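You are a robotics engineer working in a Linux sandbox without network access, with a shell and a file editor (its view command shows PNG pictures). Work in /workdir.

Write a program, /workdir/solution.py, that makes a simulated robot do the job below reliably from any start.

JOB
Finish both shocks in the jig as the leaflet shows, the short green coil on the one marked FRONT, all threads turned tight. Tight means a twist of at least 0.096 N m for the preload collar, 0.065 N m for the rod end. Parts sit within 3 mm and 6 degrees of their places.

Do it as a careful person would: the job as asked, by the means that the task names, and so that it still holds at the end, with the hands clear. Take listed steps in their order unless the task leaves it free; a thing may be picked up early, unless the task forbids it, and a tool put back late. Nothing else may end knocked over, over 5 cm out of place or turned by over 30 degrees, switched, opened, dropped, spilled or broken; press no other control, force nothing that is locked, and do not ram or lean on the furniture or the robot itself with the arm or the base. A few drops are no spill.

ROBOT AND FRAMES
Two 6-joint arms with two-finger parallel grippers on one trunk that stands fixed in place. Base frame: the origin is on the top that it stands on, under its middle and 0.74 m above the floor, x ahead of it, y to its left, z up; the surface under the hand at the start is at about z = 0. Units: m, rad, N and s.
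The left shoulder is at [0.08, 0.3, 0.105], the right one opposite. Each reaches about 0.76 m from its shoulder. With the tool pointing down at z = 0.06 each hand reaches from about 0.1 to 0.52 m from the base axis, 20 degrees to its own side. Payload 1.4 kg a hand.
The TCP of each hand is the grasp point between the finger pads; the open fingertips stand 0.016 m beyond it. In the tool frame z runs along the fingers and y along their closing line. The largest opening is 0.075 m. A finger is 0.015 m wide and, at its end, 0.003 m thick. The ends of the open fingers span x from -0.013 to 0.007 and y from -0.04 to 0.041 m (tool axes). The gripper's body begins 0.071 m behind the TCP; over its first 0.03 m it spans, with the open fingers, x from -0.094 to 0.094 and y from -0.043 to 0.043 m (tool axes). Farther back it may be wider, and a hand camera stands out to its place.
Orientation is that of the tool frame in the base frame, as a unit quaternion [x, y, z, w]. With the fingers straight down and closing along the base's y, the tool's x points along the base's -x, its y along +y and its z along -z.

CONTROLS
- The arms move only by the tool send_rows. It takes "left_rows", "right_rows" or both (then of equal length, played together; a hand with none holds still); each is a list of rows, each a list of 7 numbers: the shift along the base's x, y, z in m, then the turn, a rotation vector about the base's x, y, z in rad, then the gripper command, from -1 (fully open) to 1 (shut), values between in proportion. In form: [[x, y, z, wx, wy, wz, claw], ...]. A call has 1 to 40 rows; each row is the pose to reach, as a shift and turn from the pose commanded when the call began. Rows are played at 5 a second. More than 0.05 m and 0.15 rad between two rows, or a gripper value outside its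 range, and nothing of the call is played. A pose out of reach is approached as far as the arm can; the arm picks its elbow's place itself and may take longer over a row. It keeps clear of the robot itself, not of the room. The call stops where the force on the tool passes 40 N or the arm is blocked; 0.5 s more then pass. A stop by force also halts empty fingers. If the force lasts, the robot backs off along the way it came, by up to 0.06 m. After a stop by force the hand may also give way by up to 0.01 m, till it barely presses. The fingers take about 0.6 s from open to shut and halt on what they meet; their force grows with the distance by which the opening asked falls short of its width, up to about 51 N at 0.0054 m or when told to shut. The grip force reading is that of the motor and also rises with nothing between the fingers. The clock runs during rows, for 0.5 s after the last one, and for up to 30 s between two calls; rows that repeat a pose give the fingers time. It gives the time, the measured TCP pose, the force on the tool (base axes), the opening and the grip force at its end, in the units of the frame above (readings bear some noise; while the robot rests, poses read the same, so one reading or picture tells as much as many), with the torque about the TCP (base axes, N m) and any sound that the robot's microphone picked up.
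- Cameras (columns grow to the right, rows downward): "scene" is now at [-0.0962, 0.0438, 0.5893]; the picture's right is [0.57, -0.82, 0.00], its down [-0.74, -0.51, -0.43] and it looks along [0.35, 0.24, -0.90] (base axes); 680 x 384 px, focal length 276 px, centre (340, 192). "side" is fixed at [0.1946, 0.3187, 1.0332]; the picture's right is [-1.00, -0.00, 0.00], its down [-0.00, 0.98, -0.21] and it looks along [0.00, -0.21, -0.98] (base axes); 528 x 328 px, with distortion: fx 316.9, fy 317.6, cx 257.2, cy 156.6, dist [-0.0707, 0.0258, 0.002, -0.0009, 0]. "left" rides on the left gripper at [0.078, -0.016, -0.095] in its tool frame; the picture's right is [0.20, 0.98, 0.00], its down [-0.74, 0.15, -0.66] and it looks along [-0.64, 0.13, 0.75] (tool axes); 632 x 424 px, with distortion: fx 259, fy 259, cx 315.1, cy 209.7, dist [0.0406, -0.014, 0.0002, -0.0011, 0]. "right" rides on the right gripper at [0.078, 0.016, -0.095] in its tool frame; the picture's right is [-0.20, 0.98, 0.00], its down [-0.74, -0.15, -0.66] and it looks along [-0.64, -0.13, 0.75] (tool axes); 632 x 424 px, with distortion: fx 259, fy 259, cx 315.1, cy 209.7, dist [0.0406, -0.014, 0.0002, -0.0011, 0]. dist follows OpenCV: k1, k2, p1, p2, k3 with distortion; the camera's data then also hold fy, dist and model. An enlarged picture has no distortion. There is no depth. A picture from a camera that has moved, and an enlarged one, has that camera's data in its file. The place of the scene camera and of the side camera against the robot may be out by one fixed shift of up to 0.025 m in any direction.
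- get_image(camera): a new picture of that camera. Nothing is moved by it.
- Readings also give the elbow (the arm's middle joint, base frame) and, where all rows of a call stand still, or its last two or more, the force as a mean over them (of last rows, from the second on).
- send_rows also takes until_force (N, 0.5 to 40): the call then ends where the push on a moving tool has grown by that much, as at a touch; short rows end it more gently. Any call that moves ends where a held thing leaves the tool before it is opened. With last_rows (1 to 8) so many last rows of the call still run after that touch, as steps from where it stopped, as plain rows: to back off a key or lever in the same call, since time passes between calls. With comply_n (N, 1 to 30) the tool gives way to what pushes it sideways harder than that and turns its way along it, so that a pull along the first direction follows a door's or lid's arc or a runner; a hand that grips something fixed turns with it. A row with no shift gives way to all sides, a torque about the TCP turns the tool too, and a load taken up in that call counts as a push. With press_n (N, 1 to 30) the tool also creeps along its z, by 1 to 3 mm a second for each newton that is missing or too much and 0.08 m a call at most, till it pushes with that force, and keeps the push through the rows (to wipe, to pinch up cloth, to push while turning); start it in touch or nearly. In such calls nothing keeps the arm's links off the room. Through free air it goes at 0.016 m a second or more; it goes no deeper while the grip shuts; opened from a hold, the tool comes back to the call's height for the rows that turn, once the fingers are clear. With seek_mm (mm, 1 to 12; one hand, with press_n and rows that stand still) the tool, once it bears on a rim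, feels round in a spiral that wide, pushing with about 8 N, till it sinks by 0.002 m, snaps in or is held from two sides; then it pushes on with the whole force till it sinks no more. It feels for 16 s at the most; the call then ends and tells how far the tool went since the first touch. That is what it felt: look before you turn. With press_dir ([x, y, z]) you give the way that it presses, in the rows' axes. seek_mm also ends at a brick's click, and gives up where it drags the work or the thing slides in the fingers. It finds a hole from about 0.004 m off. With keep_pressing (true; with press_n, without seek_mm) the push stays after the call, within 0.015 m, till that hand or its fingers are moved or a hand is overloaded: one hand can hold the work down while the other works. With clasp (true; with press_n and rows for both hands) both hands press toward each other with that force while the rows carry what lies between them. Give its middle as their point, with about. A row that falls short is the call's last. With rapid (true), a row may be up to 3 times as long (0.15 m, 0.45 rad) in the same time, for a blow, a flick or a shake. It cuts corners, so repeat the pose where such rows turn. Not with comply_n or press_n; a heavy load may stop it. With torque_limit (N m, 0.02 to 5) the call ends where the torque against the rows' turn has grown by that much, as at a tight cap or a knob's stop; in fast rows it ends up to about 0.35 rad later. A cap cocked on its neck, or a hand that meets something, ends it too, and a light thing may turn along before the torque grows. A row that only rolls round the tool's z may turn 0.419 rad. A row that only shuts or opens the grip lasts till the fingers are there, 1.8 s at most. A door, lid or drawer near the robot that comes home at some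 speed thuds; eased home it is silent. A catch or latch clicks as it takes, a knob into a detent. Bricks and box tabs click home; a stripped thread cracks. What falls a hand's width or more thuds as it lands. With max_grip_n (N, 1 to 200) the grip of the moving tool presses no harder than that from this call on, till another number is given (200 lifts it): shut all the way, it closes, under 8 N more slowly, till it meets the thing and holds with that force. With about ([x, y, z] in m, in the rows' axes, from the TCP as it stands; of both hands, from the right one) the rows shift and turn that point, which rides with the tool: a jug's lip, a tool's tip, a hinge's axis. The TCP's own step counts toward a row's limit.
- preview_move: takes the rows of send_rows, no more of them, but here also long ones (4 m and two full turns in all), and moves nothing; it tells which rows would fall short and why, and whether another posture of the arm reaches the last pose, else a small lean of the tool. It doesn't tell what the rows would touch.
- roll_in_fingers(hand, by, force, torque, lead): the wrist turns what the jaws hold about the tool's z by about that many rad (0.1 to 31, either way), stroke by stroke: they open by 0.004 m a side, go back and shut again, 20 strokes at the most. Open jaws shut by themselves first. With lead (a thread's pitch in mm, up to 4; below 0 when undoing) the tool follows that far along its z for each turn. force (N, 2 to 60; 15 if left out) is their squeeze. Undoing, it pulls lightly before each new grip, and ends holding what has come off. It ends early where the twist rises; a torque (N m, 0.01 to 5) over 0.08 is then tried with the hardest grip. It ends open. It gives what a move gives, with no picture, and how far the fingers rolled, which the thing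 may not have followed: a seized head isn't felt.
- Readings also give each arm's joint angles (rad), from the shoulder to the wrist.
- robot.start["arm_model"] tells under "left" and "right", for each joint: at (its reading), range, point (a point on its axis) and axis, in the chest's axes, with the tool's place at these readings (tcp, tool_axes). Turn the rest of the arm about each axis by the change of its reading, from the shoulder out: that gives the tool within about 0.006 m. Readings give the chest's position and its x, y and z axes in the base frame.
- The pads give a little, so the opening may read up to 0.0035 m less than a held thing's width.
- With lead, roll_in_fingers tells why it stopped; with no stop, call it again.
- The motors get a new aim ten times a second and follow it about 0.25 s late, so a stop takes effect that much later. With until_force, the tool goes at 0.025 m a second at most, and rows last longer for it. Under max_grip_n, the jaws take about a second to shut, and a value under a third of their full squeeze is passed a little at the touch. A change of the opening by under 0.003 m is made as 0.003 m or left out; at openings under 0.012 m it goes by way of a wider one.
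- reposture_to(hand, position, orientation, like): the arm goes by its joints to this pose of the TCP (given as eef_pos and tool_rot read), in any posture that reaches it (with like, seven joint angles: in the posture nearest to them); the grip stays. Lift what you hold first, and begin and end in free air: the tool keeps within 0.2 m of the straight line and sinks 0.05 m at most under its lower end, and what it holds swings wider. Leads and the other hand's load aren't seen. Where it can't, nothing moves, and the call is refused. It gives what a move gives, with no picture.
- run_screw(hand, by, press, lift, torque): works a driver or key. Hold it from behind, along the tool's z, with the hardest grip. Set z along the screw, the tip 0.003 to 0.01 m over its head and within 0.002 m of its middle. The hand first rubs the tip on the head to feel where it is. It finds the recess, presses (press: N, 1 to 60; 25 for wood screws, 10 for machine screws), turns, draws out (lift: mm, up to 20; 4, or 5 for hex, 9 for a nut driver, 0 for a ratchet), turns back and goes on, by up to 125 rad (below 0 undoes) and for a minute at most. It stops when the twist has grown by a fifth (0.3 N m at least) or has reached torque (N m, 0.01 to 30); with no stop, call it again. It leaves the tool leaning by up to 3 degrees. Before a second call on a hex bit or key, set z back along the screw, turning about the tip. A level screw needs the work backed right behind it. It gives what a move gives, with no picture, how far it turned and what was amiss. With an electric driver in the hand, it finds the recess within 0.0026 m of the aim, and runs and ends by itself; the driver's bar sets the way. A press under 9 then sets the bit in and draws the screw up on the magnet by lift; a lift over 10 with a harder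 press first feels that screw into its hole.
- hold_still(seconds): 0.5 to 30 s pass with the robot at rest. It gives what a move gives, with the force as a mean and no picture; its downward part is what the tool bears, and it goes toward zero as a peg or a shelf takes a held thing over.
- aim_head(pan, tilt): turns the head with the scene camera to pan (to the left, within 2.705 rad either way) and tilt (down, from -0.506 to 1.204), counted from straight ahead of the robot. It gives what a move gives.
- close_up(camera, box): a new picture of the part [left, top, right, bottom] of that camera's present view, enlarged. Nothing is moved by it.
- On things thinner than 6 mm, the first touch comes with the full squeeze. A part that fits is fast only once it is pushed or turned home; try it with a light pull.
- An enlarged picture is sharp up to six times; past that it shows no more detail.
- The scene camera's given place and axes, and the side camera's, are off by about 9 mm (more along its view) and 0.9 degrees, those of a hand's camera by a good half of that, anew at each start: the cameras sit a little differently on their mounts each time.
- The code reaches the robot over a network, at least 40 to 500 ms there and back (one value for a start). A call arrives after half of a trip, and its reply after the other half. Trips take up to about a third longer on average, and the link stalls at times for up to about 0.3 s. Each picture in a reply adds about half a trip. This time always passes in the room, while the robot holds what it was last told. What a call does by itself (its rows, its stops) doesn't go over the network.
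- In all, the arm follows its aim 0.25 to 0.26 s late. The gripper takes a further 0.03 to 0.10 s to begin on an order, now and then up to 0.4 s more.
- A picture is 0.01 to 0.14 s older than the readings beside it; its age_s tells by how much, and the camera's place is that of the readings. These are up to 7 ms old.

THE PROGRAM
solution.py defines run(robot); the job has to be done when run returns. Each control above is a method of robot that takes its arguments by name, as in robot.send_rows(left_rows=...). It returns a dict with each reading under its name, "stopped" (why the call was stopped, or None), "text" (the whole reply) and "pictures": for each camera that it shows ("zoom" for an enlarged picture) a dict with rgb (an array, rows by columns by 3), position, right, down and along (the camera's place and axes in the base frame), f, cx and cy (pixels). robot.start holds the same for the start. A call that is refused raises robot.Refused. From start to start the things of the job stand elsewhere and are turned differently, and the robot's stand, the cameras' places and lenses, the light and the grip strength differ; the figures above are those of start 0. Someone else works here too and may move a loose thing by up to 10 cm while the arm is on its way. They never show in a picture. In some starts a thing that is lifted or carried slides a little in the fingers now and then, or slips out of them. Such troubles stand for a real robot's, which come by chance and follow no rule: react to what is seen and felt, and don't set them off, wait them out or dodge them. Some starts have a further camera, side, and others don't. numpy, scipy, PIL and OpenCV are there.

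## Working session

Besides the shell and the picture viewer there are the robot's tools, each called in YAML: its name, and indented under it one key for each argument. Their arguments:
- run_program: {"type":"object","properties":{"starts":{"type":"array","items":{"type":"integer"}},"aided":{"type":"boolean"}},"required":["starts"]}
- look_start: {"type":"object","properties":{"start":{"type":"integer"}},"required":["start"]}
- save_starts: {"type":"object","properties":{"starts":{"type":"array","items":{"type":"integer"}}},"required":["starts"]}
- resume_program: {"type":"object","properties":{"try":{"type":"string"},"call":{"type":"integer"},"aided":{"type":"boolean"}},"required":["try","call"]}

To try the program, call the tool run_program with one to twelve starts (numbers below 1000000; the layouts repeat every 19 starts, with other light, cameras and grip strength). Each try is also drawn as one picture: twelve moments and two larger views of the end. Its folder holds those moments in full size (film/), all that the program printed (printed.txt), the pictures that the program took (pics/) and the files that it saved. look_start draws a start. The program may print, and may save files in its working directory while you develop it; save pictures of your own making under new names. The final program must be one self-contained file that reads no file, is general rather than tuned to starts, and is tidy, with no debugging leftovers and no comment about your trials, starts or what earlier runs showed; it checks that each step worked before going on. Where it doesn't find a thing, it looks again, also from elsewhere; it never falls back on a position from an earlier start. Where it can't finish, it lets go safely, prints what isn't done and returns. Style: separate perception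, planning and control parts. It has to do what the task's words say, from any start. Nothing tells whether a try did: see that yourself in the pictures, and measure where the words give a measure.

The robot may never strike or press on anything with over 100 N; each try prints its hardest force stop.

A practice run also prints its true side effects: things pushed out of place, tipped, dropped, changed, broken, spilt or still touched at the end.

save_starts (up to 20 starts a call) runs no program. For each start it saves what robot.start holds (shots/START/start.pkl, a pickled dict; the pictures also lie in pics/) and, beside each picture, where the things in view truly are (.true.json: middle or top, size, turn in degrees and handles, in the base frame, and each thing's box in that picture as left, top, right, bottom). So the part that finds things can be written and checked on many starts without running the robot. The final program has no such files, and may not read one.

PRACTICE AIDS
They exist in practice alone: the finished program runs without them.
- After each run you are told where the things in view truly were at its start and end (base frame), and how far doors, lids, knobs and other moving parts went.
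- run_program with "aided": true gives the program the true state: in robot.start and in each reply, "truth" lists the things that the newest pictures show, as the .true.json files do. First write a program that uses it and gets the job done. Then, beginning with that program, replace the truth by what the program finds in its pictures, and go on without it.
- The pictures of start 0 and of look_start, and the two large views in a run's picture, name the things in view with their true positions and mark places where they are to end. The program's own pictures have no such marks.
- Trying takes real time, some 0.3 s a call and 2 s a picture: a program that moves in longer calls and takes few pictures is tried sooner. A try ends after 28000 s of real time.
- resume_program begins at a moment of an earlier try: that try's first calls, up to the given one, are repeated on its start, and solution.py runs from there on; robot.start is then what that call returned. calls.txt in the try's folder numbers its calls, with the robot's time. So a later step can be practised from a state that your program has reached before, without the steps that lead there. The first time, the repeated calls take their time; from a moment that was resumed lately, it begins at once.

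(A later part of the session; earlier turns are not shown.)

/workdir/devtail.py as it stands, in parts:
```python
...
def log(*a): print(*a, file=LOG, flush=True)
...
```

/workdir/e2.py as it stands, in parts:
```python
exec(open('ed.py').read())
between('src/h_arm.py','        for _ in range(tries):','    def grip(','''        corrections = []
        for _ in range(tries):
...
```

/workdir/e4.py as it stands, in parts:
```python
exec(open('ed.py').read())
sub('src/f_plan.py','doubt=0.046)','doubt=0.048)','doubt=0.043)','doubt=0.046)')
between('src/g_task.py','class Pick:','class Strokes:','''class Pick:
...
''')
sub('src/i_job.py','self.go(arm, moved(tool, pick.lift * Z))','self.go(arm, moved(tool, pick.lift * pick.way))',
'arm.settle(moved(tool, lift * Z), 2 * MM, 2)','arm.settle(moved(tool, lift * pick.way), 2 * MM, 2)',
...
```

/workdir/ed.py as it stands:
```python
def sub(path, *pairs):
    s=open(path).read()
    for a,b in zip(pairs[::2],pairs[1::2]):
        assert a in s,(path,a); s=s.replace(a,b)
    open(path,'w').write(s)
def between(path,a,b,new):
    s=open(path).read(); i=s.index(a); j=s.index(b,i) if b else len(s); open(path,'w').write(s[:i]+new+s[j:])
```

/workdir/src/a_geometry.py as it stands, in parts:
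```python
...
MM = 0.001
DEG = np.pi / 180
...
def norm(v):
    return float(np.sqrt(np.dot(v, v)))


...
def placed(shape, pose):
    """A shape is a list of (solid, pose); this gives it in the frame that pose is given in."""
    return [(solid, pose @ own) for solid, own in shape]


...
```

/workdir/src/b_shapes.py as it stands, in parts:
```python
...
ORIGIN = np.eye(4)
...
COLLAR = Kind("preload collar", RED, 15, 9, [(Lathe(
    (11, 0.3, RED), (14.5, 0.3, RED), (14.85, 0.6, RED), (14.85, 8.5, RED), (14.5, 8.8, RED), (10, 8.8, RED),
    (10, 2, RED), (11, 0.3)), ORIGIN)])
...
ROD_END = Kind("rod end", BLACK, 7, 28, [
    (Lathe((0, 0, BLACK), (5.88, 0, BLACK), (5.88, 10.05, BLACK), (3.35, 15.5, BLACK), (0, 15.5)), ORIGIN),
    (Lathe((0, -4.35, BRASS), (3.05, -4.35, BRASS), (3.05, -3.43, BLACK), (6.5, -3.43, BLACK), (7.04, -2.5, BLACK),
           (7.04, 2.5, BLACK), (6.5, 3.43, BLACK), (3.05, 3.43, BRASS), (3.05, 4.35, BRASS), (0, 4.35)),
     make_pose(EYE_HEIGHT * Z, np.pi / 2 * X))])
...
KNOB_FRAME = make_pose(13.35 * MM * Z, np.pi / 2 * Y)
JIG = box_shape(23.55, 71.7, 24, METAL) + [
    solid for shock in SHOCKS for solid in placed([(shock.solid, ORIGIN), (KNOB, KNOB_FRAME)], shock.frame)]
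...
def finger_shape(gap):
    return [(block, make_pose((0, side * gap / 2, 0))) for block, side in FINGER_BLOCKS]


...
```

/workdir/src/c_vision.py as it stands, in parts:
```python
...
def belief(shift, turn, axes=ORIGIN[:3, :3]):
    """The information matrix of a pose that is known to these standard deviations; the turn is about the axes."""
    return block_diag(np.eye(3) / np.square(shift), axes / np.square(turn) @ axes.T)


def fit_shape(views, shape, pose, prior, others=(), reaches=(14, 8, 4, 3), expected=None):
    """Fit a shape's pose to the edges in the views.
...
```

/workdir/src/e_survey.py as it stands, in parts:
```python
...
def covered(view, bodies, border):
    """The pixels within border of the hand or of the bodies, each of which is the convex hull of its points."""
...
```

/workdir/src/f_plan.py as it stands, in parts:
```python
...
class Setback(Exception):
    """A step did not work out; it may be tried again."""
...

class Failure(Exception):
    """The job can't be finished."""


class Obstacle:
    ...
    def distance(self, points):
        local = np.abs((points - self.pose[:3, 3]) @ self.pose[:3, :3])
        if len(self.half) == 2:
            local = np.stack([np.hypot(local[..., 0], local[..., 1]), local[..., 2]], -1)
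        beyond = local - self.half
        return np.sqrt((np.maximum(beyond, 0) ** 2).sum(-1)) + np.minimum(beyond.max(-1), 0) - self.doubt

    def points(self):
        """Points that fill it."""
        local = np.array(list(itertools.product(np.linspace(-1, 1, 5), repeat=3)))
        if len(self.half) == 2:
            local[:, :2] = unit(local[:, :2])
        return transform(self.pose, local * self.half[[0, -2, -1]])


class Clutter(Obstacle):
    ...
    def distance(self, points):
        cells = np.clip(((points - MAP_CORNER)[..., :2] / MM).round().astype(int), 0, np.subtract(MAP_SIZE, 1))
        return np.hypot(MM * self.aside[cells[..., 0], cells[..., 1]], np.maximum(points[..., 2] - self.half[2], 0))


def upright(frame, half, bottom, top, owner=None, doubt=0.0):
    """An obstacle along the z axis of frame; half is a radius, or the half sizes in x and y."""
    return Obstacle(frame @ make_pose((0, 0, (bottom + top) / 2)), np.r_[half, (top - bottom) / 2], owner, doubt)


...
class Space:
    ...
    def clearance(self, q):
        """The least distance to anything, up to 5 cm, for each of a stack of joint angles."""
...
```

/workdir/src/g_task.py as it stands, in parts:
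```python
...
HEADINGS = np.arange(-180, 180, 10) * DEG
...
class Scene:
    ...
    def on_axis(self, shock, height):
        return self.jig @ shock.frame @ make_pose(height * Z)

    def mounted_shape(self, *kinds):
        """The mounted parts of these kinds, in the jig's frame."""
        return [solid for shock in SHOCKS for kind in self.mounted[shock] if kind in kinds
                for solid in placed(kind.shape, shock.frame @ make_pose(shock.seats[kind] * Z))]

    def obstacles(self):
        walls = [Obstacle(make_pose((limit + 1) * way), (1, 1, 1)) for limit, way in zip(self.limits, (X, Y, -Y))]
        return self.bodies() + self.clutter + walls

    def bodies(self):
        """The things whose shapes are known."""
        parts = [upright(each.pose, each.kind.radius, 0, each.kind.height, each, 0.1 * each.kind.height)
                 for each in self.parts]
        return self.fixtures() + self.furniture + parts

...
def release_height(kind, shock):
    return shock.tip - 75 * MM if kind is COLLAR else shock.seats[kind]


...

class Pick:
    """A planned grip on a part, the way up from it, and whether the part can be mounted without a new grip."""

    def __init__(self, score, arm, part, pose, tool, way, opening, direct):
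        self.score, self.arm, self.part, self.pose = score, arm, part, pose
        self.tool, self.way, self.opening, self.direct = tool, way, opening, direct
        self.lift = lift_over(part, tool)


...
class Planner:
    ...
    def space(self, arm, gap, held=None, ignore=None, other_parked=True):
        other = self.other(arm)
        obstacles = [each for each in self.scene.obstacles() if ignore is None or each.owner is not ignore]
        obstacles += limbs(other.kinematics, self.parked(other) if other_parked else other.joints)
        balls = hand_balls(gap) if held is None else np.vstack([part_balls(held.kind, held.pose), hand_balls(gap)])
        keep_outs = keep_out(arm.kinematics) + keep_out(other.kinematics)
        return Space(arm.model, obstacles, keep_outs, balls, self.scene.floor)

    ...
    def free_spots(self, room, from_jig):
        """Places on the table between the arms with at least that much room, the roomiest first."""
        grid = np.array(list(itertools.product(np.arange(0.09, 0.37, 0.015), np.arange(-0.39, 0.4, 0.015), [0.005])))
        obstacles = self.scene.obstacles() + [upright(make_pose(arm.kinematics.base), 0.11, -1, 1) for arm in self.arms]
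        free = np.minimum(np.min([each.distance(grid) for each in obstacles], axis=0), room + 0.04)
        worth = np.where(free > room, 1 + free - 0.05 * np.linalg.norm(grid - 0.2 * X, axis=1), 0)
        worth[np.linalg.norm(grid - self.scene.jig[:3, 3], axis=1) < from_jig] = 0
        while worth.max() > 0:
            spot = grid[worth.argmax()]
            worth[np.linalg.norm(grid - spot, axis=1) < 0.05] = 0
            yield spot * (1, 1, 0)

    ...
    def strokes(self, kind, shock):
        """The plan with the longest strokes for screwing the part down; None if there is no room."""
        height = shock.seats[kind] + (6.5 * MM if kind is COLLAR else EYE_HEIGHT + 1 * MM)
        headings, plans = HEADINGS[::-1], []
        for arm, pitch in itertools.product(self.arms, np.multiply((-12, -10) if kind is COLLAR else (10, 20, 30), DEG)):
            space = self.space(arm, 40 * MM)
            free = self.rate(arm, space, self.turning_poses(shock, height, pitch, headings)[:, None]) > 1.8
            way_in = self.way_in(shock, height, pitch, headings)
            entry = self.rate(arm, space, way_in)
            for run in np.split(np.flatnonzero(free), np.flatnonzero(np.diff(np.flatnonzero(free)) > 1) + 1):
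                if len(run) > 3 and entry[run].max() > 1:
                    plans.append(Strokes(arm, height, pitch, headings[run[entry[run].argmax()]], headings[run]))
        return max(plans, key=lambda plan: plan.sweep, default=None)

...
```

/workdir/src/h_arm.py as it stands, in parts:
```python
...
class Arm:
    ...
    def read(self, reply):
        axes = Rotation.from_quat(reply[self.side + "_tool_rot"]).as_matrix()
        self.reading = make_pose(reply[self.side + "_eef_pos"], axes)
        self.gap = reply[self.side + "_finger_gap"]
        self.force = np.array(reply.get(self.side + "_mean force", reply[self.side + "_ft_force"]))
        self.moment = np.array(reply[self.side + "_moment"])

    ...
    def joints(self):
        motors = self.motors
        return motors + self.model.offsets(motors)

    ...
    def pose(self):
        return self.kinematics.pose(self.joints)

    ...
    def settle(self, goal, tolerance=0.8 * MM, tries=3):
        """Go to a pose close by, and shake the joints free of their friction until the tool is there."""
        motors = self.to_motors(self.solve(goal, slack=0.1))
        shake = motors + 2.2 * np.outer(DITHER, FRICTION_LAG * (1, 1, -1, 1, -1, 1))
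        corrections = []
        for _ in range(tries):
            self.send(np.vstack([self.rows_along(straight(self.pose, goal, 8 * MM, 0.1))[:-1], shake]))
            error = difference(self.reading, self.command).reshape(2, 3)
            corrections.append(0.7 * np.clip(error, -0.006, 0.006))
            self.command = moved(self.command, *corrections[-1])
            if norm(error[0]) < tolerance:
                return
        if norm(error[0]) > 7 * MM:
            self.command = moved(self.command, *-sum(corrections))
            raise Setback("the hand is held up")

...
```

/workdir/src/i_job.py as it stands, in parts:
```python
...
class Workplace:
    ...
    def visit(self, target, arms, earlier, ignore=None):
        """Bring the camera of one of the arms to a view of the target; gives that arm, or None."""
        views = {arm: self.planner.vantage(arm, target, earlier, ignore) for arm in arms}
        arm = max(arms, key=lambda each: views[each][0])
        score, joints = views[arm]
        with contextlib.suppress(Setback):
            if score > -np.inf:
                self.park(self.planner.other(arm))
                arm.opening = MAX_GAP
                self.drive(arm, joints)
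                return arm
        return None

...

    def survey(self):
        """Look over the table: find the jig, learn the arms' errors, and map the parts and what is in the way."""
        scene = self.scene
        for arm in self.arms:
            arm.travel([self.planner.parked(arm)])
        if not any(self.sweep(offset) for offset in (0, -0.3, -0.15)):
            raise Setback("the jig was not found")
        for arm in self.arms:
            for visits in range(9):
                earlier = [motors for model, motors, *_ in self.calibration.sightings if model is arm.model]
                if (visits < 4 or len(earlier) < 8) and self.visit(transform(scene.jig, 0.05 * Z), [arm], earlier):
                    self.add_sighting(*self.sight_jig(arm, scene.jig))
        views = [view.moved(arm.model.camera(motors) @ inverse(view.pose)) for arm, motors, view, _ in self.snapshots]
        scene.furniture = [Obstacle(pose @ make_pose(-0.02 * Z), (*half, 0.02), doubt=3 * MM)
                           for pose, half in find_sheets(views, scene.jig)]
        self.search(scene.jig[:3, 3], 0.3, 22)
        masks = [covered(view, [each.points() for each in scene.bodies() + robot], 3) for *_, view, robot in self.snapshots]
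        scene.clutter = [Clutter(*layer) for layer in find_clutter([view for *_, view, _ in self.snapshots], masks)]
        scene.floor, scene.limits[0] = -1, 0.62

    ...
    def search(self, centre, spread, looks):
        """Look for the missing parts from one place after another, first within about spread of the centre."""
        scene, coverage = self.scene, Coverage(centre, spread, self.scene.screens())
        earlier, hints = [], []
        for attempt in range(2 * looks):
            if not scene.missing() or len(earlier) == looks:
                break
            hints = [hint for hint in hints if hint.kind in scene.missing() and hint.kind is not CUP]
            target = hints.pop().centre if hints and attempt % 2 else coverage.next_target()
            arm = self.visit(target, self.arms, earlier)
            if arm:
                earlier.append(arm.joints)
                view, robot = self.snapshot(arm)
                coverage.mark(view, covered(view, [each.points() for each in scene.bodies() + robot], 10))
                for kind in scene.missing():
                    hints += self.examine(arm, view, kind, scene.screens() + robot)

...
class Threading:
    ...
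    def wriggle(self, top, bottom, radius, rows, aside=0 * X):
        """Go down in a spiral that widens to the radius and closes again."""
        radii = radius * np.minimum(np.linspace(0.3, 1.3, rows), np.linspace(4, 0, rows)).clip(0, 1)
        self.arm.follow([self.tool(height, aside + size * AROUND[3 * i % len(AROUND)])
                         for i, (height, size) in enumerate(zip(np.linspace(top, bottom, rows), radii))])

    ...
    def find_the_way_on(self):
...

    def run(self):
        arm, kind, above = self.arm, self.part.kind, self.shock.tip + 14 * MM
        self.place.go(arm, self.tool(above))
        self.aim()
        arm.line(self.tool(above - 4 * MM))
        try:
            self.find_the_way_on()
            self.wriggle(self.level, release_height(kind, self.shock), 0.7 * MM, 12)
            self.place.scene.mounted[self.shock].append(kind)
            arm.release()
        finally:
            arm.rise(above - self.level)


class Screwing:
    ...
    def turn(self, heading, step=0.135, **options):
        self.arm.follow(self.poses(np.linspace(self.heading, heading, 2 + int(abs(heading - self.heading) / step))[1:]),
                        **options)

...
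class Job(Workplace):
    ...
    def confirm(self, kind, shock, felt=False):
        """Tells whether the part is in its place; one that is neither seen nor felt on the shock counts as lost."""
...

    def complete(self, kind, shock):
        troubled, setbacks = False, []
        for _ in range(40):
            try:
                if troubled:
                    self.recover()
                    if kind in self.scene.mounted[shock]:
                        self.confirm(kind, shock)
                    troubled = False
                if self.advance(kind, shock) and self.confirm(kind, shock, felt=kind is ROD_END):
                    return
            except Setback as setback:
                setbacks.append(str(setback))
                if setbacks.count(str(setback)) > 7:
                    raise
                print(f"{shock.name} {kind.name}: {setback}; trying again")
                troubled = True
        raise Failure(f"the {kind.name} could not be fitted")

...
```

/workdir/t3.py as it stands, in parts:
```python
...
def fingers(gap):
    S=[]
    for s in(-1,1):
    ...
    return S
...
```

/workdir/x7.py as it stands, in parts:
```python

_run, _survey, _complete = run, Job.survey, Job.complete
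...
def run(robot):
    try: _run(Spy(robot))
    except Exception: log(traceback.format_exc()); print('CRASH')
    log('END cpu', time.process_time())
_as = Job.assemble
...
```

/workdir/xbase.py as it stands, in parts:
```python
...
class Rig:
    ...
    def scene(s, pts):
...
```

View /workdir/v/a.png

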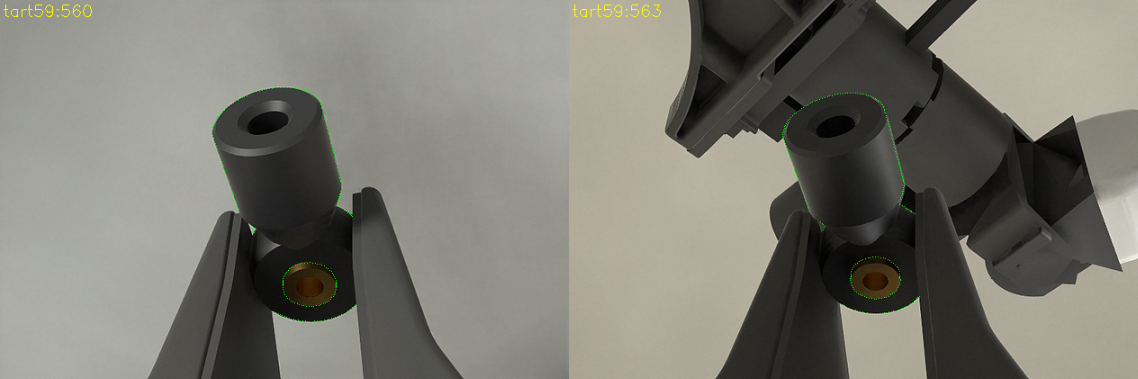

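```bash
cd /workdir && cat > e5.py <<'EOF'
exec(open('ed.py').read())
sub('src/f_plan.py','''class Failure(Exception):''','''class HeldUp(Setback):
    """The hand does not get to where it is sent."""

    def __init__(self):
        super().__init__("the hand is held up")


class Failure(Exception):''')
sub('src/h_arm.py','raise Setback("the hand is held up")','raise HeldUp')
sub('src/i_job.py','''        try:
            self.find_the_way_on()
            self.wriggle(self.level, release_height(kind, self.shock), 0.7 * MM, 12)
''','''        try:
            self.slide_on()
''','''    def run(self):
        arm, kind, above''','''    def slide_on(self):
        """Find the way on and go down it; a rod end that can't be lifted again has caught on the thread."""
        try:
            self.find_the_way_on()
        except HeldUp:
            if self.part.kind is not ROD_END or self.level > self.mouth + 2 * MM:
                raise
        self.wriggle(self.level, release_height(self.part.kind, self.shock), 0.7 * MM, 12)

    def run(self):
        arm, kind, above''',
'''        with contextlib.suppress(Setback):
            self.turn(self.heading - 5 * DEG, 1.5 * DEG)
        return''','''        for angle in (5 * DEG, 8 * DEG):
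            with contextlib.suppress(Setback):
                self.turn(self.heading - angle, 1.5 * DEG)
            if not self.TIGHT / 2 < self.arm.moment[2] <= self.TIGHT:
                break
        return''',
'''                    if kind in self.scene.mounted[shock]:
                        self.confirm(kind, shock)
''','''                    self.take_stock(kind, shock)
''','''    def complete(self''','''    def take_stock(self, kind, shock):
        """After a setback: see whether the part is on the shock, where it may also have slipped from the fingers."""
        mounted, axis = self.scene.mounted[shock], self.scene.on_axis(shock, 0)[:3, 3]
        if kind not in mounted and self.lost_at is not None and norm((self.lost_at - axis)[:2]) < 25 * MM:
            mounted.append(kind)
        if kind in mounted:
            self.confirm(kind, shock)

    def complete(self''')
EOF
python e5.py; awk 'length>120 {print FILENAME":"FNR": "$0}' src/*.py; cat src/a_geometry.py | head -20; sed -n 1,110p src/b_shapes.py
```

```text
src/c_vision.py:256:     return fit_shape(gaps, lambda view: finger_shape(gaps[view]), ORIGIN, belief(5 * MM, 0.007), (), (40, 25, 12, 6, 3, 3))
src/g_task.py:86:                 found += [upright(frame @ KNOB_FRAME, 0.009, 0.0315, 0.0385), upright(frame @ KNOB_FRAME, 0.002, 0, 0.032),
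src/g_task.py:237:         room = np.min([each.distance(target + along) for each in bodies if ignore is None or each.owner is not ignore], axis=0)
src/g_task.py:366:         for arm, pitch in itertools.product(self.arms, np.multiply((-12, -10) if kind is COLLAR else (10, 20, 30), DEG)):
src/g_task.py:394:         self.places = np.array(list(itertools.product(np.arange(0, 0.53, 0.025), np.arange(-0.5, 0.51, 0.025), [0.005])))
src/i_job.py:78:         masks = [covered(view, [each.points() for each in scene.bodies() + robot], 3) for *_, view, robot in self.snapshots]
src/i_job.py:145:         shape, covers = JIG + self.scene.mounted_shape(COLLAR), placed(self.scene.mounted_shape(*COILS, CUP, ROD_END), jig)
src/i_job.py:516:             if self.planner.space(arm, arm.gap, arm.held).clearance(arm.joints[None])[0] < 15 * MM or arm.pose[2, 3] < 0.1:
"""Assemble two model-car shocks in a jig: collars, coils, spring cups, rod ends."""
import contextlib
import functools
import itertools

import cv2
import numpy as np
from scipy.linalg import block_diag
from scipy.spatial import ConvexHull
from scipy.spatial.transform import Rotation

MM = 0.001
DEG = np.pi / 180
X, Y, Z = np.eye(3)

# =============================================================================
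# Geometry: a pose is a 4 x 4 matrix
# =============================================================================



# =============================================================================
# The shapes of the kit and of the fingers
# =============================================================================

NOTHING, METAL, WOOD, WHITE_WALL, WHITE, BRASS, BLACK, GREEN, ORANGE, BLUE, RED = range(11)
ORIGIN = np.eye(4)


def box_shape(half_x, half_y, height, material):
    corners = itertools.product((-half_x, half_x), (-half_y, half_y), (0, height))
    return [(Block(list(corners), material), ORIGIN)]


class Kind:
    """A kind of loose part. Its frame lies in its lower face, with z up its axis as it is mounted."""

    def __init__(self, name, material, radius, height, shape):
        self.name, self.material, self.shape = name, material, shape
        self.radius, self.height = radius * MM, height * MM


class Coil(Kind):
    """A coil spring: its shape is its envelope, and its wire runs round both ends and along a helix."""

    def __init__(self, name, material, height, turns, wire=1.0, mean=12.0, shrink=0.98):
        envelope = Lathe((0, 0, material), (13, 0, material), (13, height, material), (0, height))
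        super().__init__(name, material, 13, height, [(envelope, ORIGIN)])
        self.lead = (height - 2 * wire) * MM / turns
        angle = 2 * np.pi * np.arange(-1 + 1 / 64, turns + 1, 1 / 32)
        rising = (angle > 0) & (angle < 2 * np.pi * turns)
        radius = mean * MM * np.where(rising, shrink, 1)
        self.wire = np.c_[radius * np.cos(angle), radius * np.sin(angle),
                          wire * MM + self.lead * np.clip(angle / (2 * np.pi), 0, turns)]


COLLAR = Kind("preload collar", RED, 15, 9, [(Lathe(
    (11, 0.3, RED), (14.5, 0.3, RED), (14.85, 0.6, RED), (14.85, 8.5, RED), (14.5, 8.8, RED), (10, 8.8, RED),
    (10, 2, RED), (11, 0.3)), ORIGIN)])
GREEN_COIL = Coil("short green coil", GREEN, 68, 7)
ORANGE_COIL = Coil("long orange coil", ORANGE, 84, 9)
CUP = Kind("spring cup", WHITE, 14, 12, [(Lathe(
    (3.2, 0, WHITE_WALL), (9, 0, WHITE), (9, 2.9, WHITE), (13.8, 2.9, WHITE_WALL), (14, 5, WHITE_WALL),
    (14, 8.93, WHITE), (5.8, 12, WHITE), (2.4, 12, METAL), (2.4, 0.75, WHITE_WALL), (3.2, 0)), ORIGIN)])
EYE_HEIGHT = 20.45 * MM
ROD_END = Kind("rod end", BLACK, 7, 28, [
    (Lathe((0, 0, BLACK), (5.88, 0, BLACK), (5.88, 10.05, BLACK), (3.35, 15.5, BLACK), (0, 15.5)), ORIGIN),
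    (Lathe((0, -4.35, BRASS), (3.05, -4.35, BRASS), (3.05, -3.43, BLACK), (6.5, -3.43, BLACK), (7.04, -2.5, BLACK),
           (7.04, 2.5, BLACK), (6.5, 3.43, BLACK), (3.05, 3.43, BRASS), (3.05, 4.35, BRASS), (0, 4.35)),
     make_pose(EYE_HEIGHT * Z, np.pi / 2 * X))])
COILS, RINGS = (GREEN_COIL, ORANGE_COIL), (COLLAR, CUP)


def lowest_point(kind, pose):
    return min(own[2, 3] + (solid.outline @ (-norm(own[:2, 2]), own[2, 2])).min()
               for solid, own in placed(kind.shape, pose))


def end_for_end(kind, pose):
    return pose @ make_pose(kind.height * Z, np.pi * X)


class Shock:
    """One of the two shock bodies, with its measures in the jig's frame."""

    def __init__(self, name, y, body_top, tip, coil):
        self.name, self.body_top, self.tip = name, body_top * MM, tip * MM
        self.frame = make_pose((0, y * MM, 0))
        self.solid = Lathe((0, 24, BLUE), (12.77, 24, BLUE), (12.77, 31.05, BLUE), (11.9, 31.95, BLUE),
                           (9.8, 31.95, BRASS), (9.8, body_top, BRASS), (6.46, body_top + 3, BLACK),
                           (6.46, body_top + 7.95, BLACK), (2.85, body_top + 11.7, BLACK), (2, body_top + 11.7, METAL),
                           (2, tip - 0.7, METAL), (1.3, tip, METAL), (0, tip))
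        self.seats = {COLLAR: 32 * MM, coil: 41 * MM, CUP: 37.9 * MM + coil.height, ROD_END: 49.9 * MM + coil.height}


FRONT, REAR = SHOCKS = Shock("FRONT", 42.1, 75.9, 125.1, GREEN_COIL), Shock("REAR", -42.1, 89.9, 141.0, ORANGE_COIL)
KNOB = Lathe((0, 31.85, BLACK), (8.6, 31.85, BLACK), (8.6, 38.2, BLACK), (0, 38.2))
KNOB_FRAME = make_pose(13.35 * MM * Z, np.pi / 2 * Y)
JIG = box_shape(23.55, 71.7, 24, METAL) + [
    solid for shock in SHOCKS for solid in placed([(shock.solid, ORIGIN), (KNOB, KNOB_FRAME)], shock.frame)]
BOARD_SIZE, PEG_RADIUS = (100, 124), 9  # mm
PEG_PLACES = np.array(list(itertools.product((-27, 27), (-40, -31, 31, 40))))  # for either way round

MAX_GAP = 75 * MM
FINGERTIP = 16 * MM
FINGER_SECTIONS = np.array([  # z, the ends in x, and the inner and outer face in y, in mm
    (16, -5, 7, 0, 2.8), (-11.3, -28.9, 7.1, 0.76, 7.66), (-56, -62.1, 7.4, 3.57, 26.2)])
FINGER_BLOCKS = [
    (Block([(x, side * y, z) for z, *ends in pair for x in ends[:2] for y in ends[2:]], BLACK), side)
    for side in (-1, 1) for pair in zip(FINGER_SECTIONS, FINGER_SECTIONS[1:])]
PALM = [(Block([(x, y, z) for x, z in ((10, -56), (-38, -24), (-100, -24), (-100, -80), (10, -80))
                for y in (-90, 90)], METAL), ORIGIN)]


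def finger_shape(gap):
    return [(block, make_pose((0, side * gap / 2, 0))) for block, side in FINGER_BLOCKS]


# =============================================================================
# The arm's kinematics
# =============================================================================

JOINTS = [0, 1, 3, 4, 5, 6]


def axis_rotations(axis, angles):
    k = skew(axis)
    return np.eye(3) + np.sin(angles)[..., None, None] * k + (1 - np.cos(angles))[..., None, None] * (k @ k)
```

```bash
cd /workdir && cat > e6.py <<'EOF'
exec(open('ed.py').read())
sub('src/c_vision.py','''    return fit_shape(gaps, lambda view: finger_shape(gaps[view]), ORIGIN, belief(5 * MM, 0.007), (), (40, 25, 12, 6, 3, 3))''',
'''    reaches = 40, 25, 12, 6, 3, 3
    return fit_shape(gaps, lambda view: finger_shape(gaps[view]), ORIGIN, belief(5 * MM, 0.007), (), reaches)''')
sub('src/g_task.py','''0.0385), upright(frame @ KNOB_FRAME''','''0.0385),
                          upright(frame @ KNOB_FRAME''',
'''        room = np.min([each.distance(target + along) for each in bodies if ignore is None or each.owner is not ignore], axis=0)''',
'''        room = np.min([each.distance(target + along) for each in without(bodies, ignore)], axis=0)''',
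'''[each for each in self.scene.obstacles() if ignore is None or each.owner is not ignore]''','without(self.scene.obstacles(), ignore)',
'''        headings, plans = HEADINGS[::-1], []
        for arm, pitch in itertools.product(self.arms, np.multiply((-12, -10) if kind is COLLAR else (10, 20, 30), DEG)):''',
'''        pitches = np.multiply((-12, -10) if kind is COLLAR else (10, 20, 30), DEG)
        headings, plans = HEADINGS[::-1], []
        for arm, pitch in itertools.product(self.arms, pitches):''',
'''np.array(list(itertools.product(np.arange(0, 0.53, 0.025), np.arange(-0.5, 0.51, 0.025), [0.005])))''','table_grid(0, 0.53, 0.5, 0.025)',
'''np.array(list(itertools.product(np.arange(0.09, 0.37, 0.015), np.arange(-0.39, 0.4, 0.015), [0.005])))''','table_grid(0.09, 0.37, 0.39, 0.015)',
'''class Pick:''','''def table_grid(near, far, aside, step):
    return np.array(list(itertools.product(np.arange(near, far, step), np.arange(-aside, aside + MM, step), [5 * MM])))


class Pick:''')
sub('src/f_plan.py','''def upright(''','''def without(obstacles, owner):
    return [each for each in obstacles if owner is None or each.owner is not owner]


def upright(''')
sub('src/i_job.py','''        masks = [covered(view, [each.points() for each in scene.bodies() + robot], 3) for *_, view, robot in self.snapshots]''',
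'''        masks = [self.known_in(view, robot, 3) for *_, view, robot in self.snapshots]''',
'''covered(view, [each.points() for each in scene.bodies() + robot], 10))''','self.known_in(view, robot, 10))',
'''    def survey(self):''','''    def known_in(self, view, robot, border):
        """The pixels of a snapshot that show the robot or a thing whose shape is known."""
        return covered(view, [each.points() for each in self.scene.bodies() + robot], border)

    def survey(self):''',
'''        shape, covers = JIG + self.scene.mounted_shape(COLLAR), placed(''','''        shape = JIG + self.scene.mounted_shape(COLLAR)
        covers = placed(''',
'''            if self.planner.space(arm, arm.gap, arm.held).clearance(arm.joints[None])[0] < 15 * MM or arm.pose[2, 3] < 0.1:''',
'''            room = self.planner.space(arm, arm.gap, arm.held).clearance(arm.joints[None])[0]
            if room < 15 * MM or arm.pose[2, 3] < 0.1:''')
sub('x7.py',"    log('END cpu'","""    T = robot.get_image(camera='scene').get('truth') or []
    log('END tilts', [(t['name'].split()[-1], t['tilt']) for t in T if t['name'].split()[-1] in ('cup', 'coil', 'end', 'collar')])
    log('END cpu'""")
EOF
python e6.py; awk 'length>120 {print FILENAME":"FNR": "$0}' src/*.py; ./mk.sh xtruth.py xjob.py x7.py
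```

```text
(no output)
```

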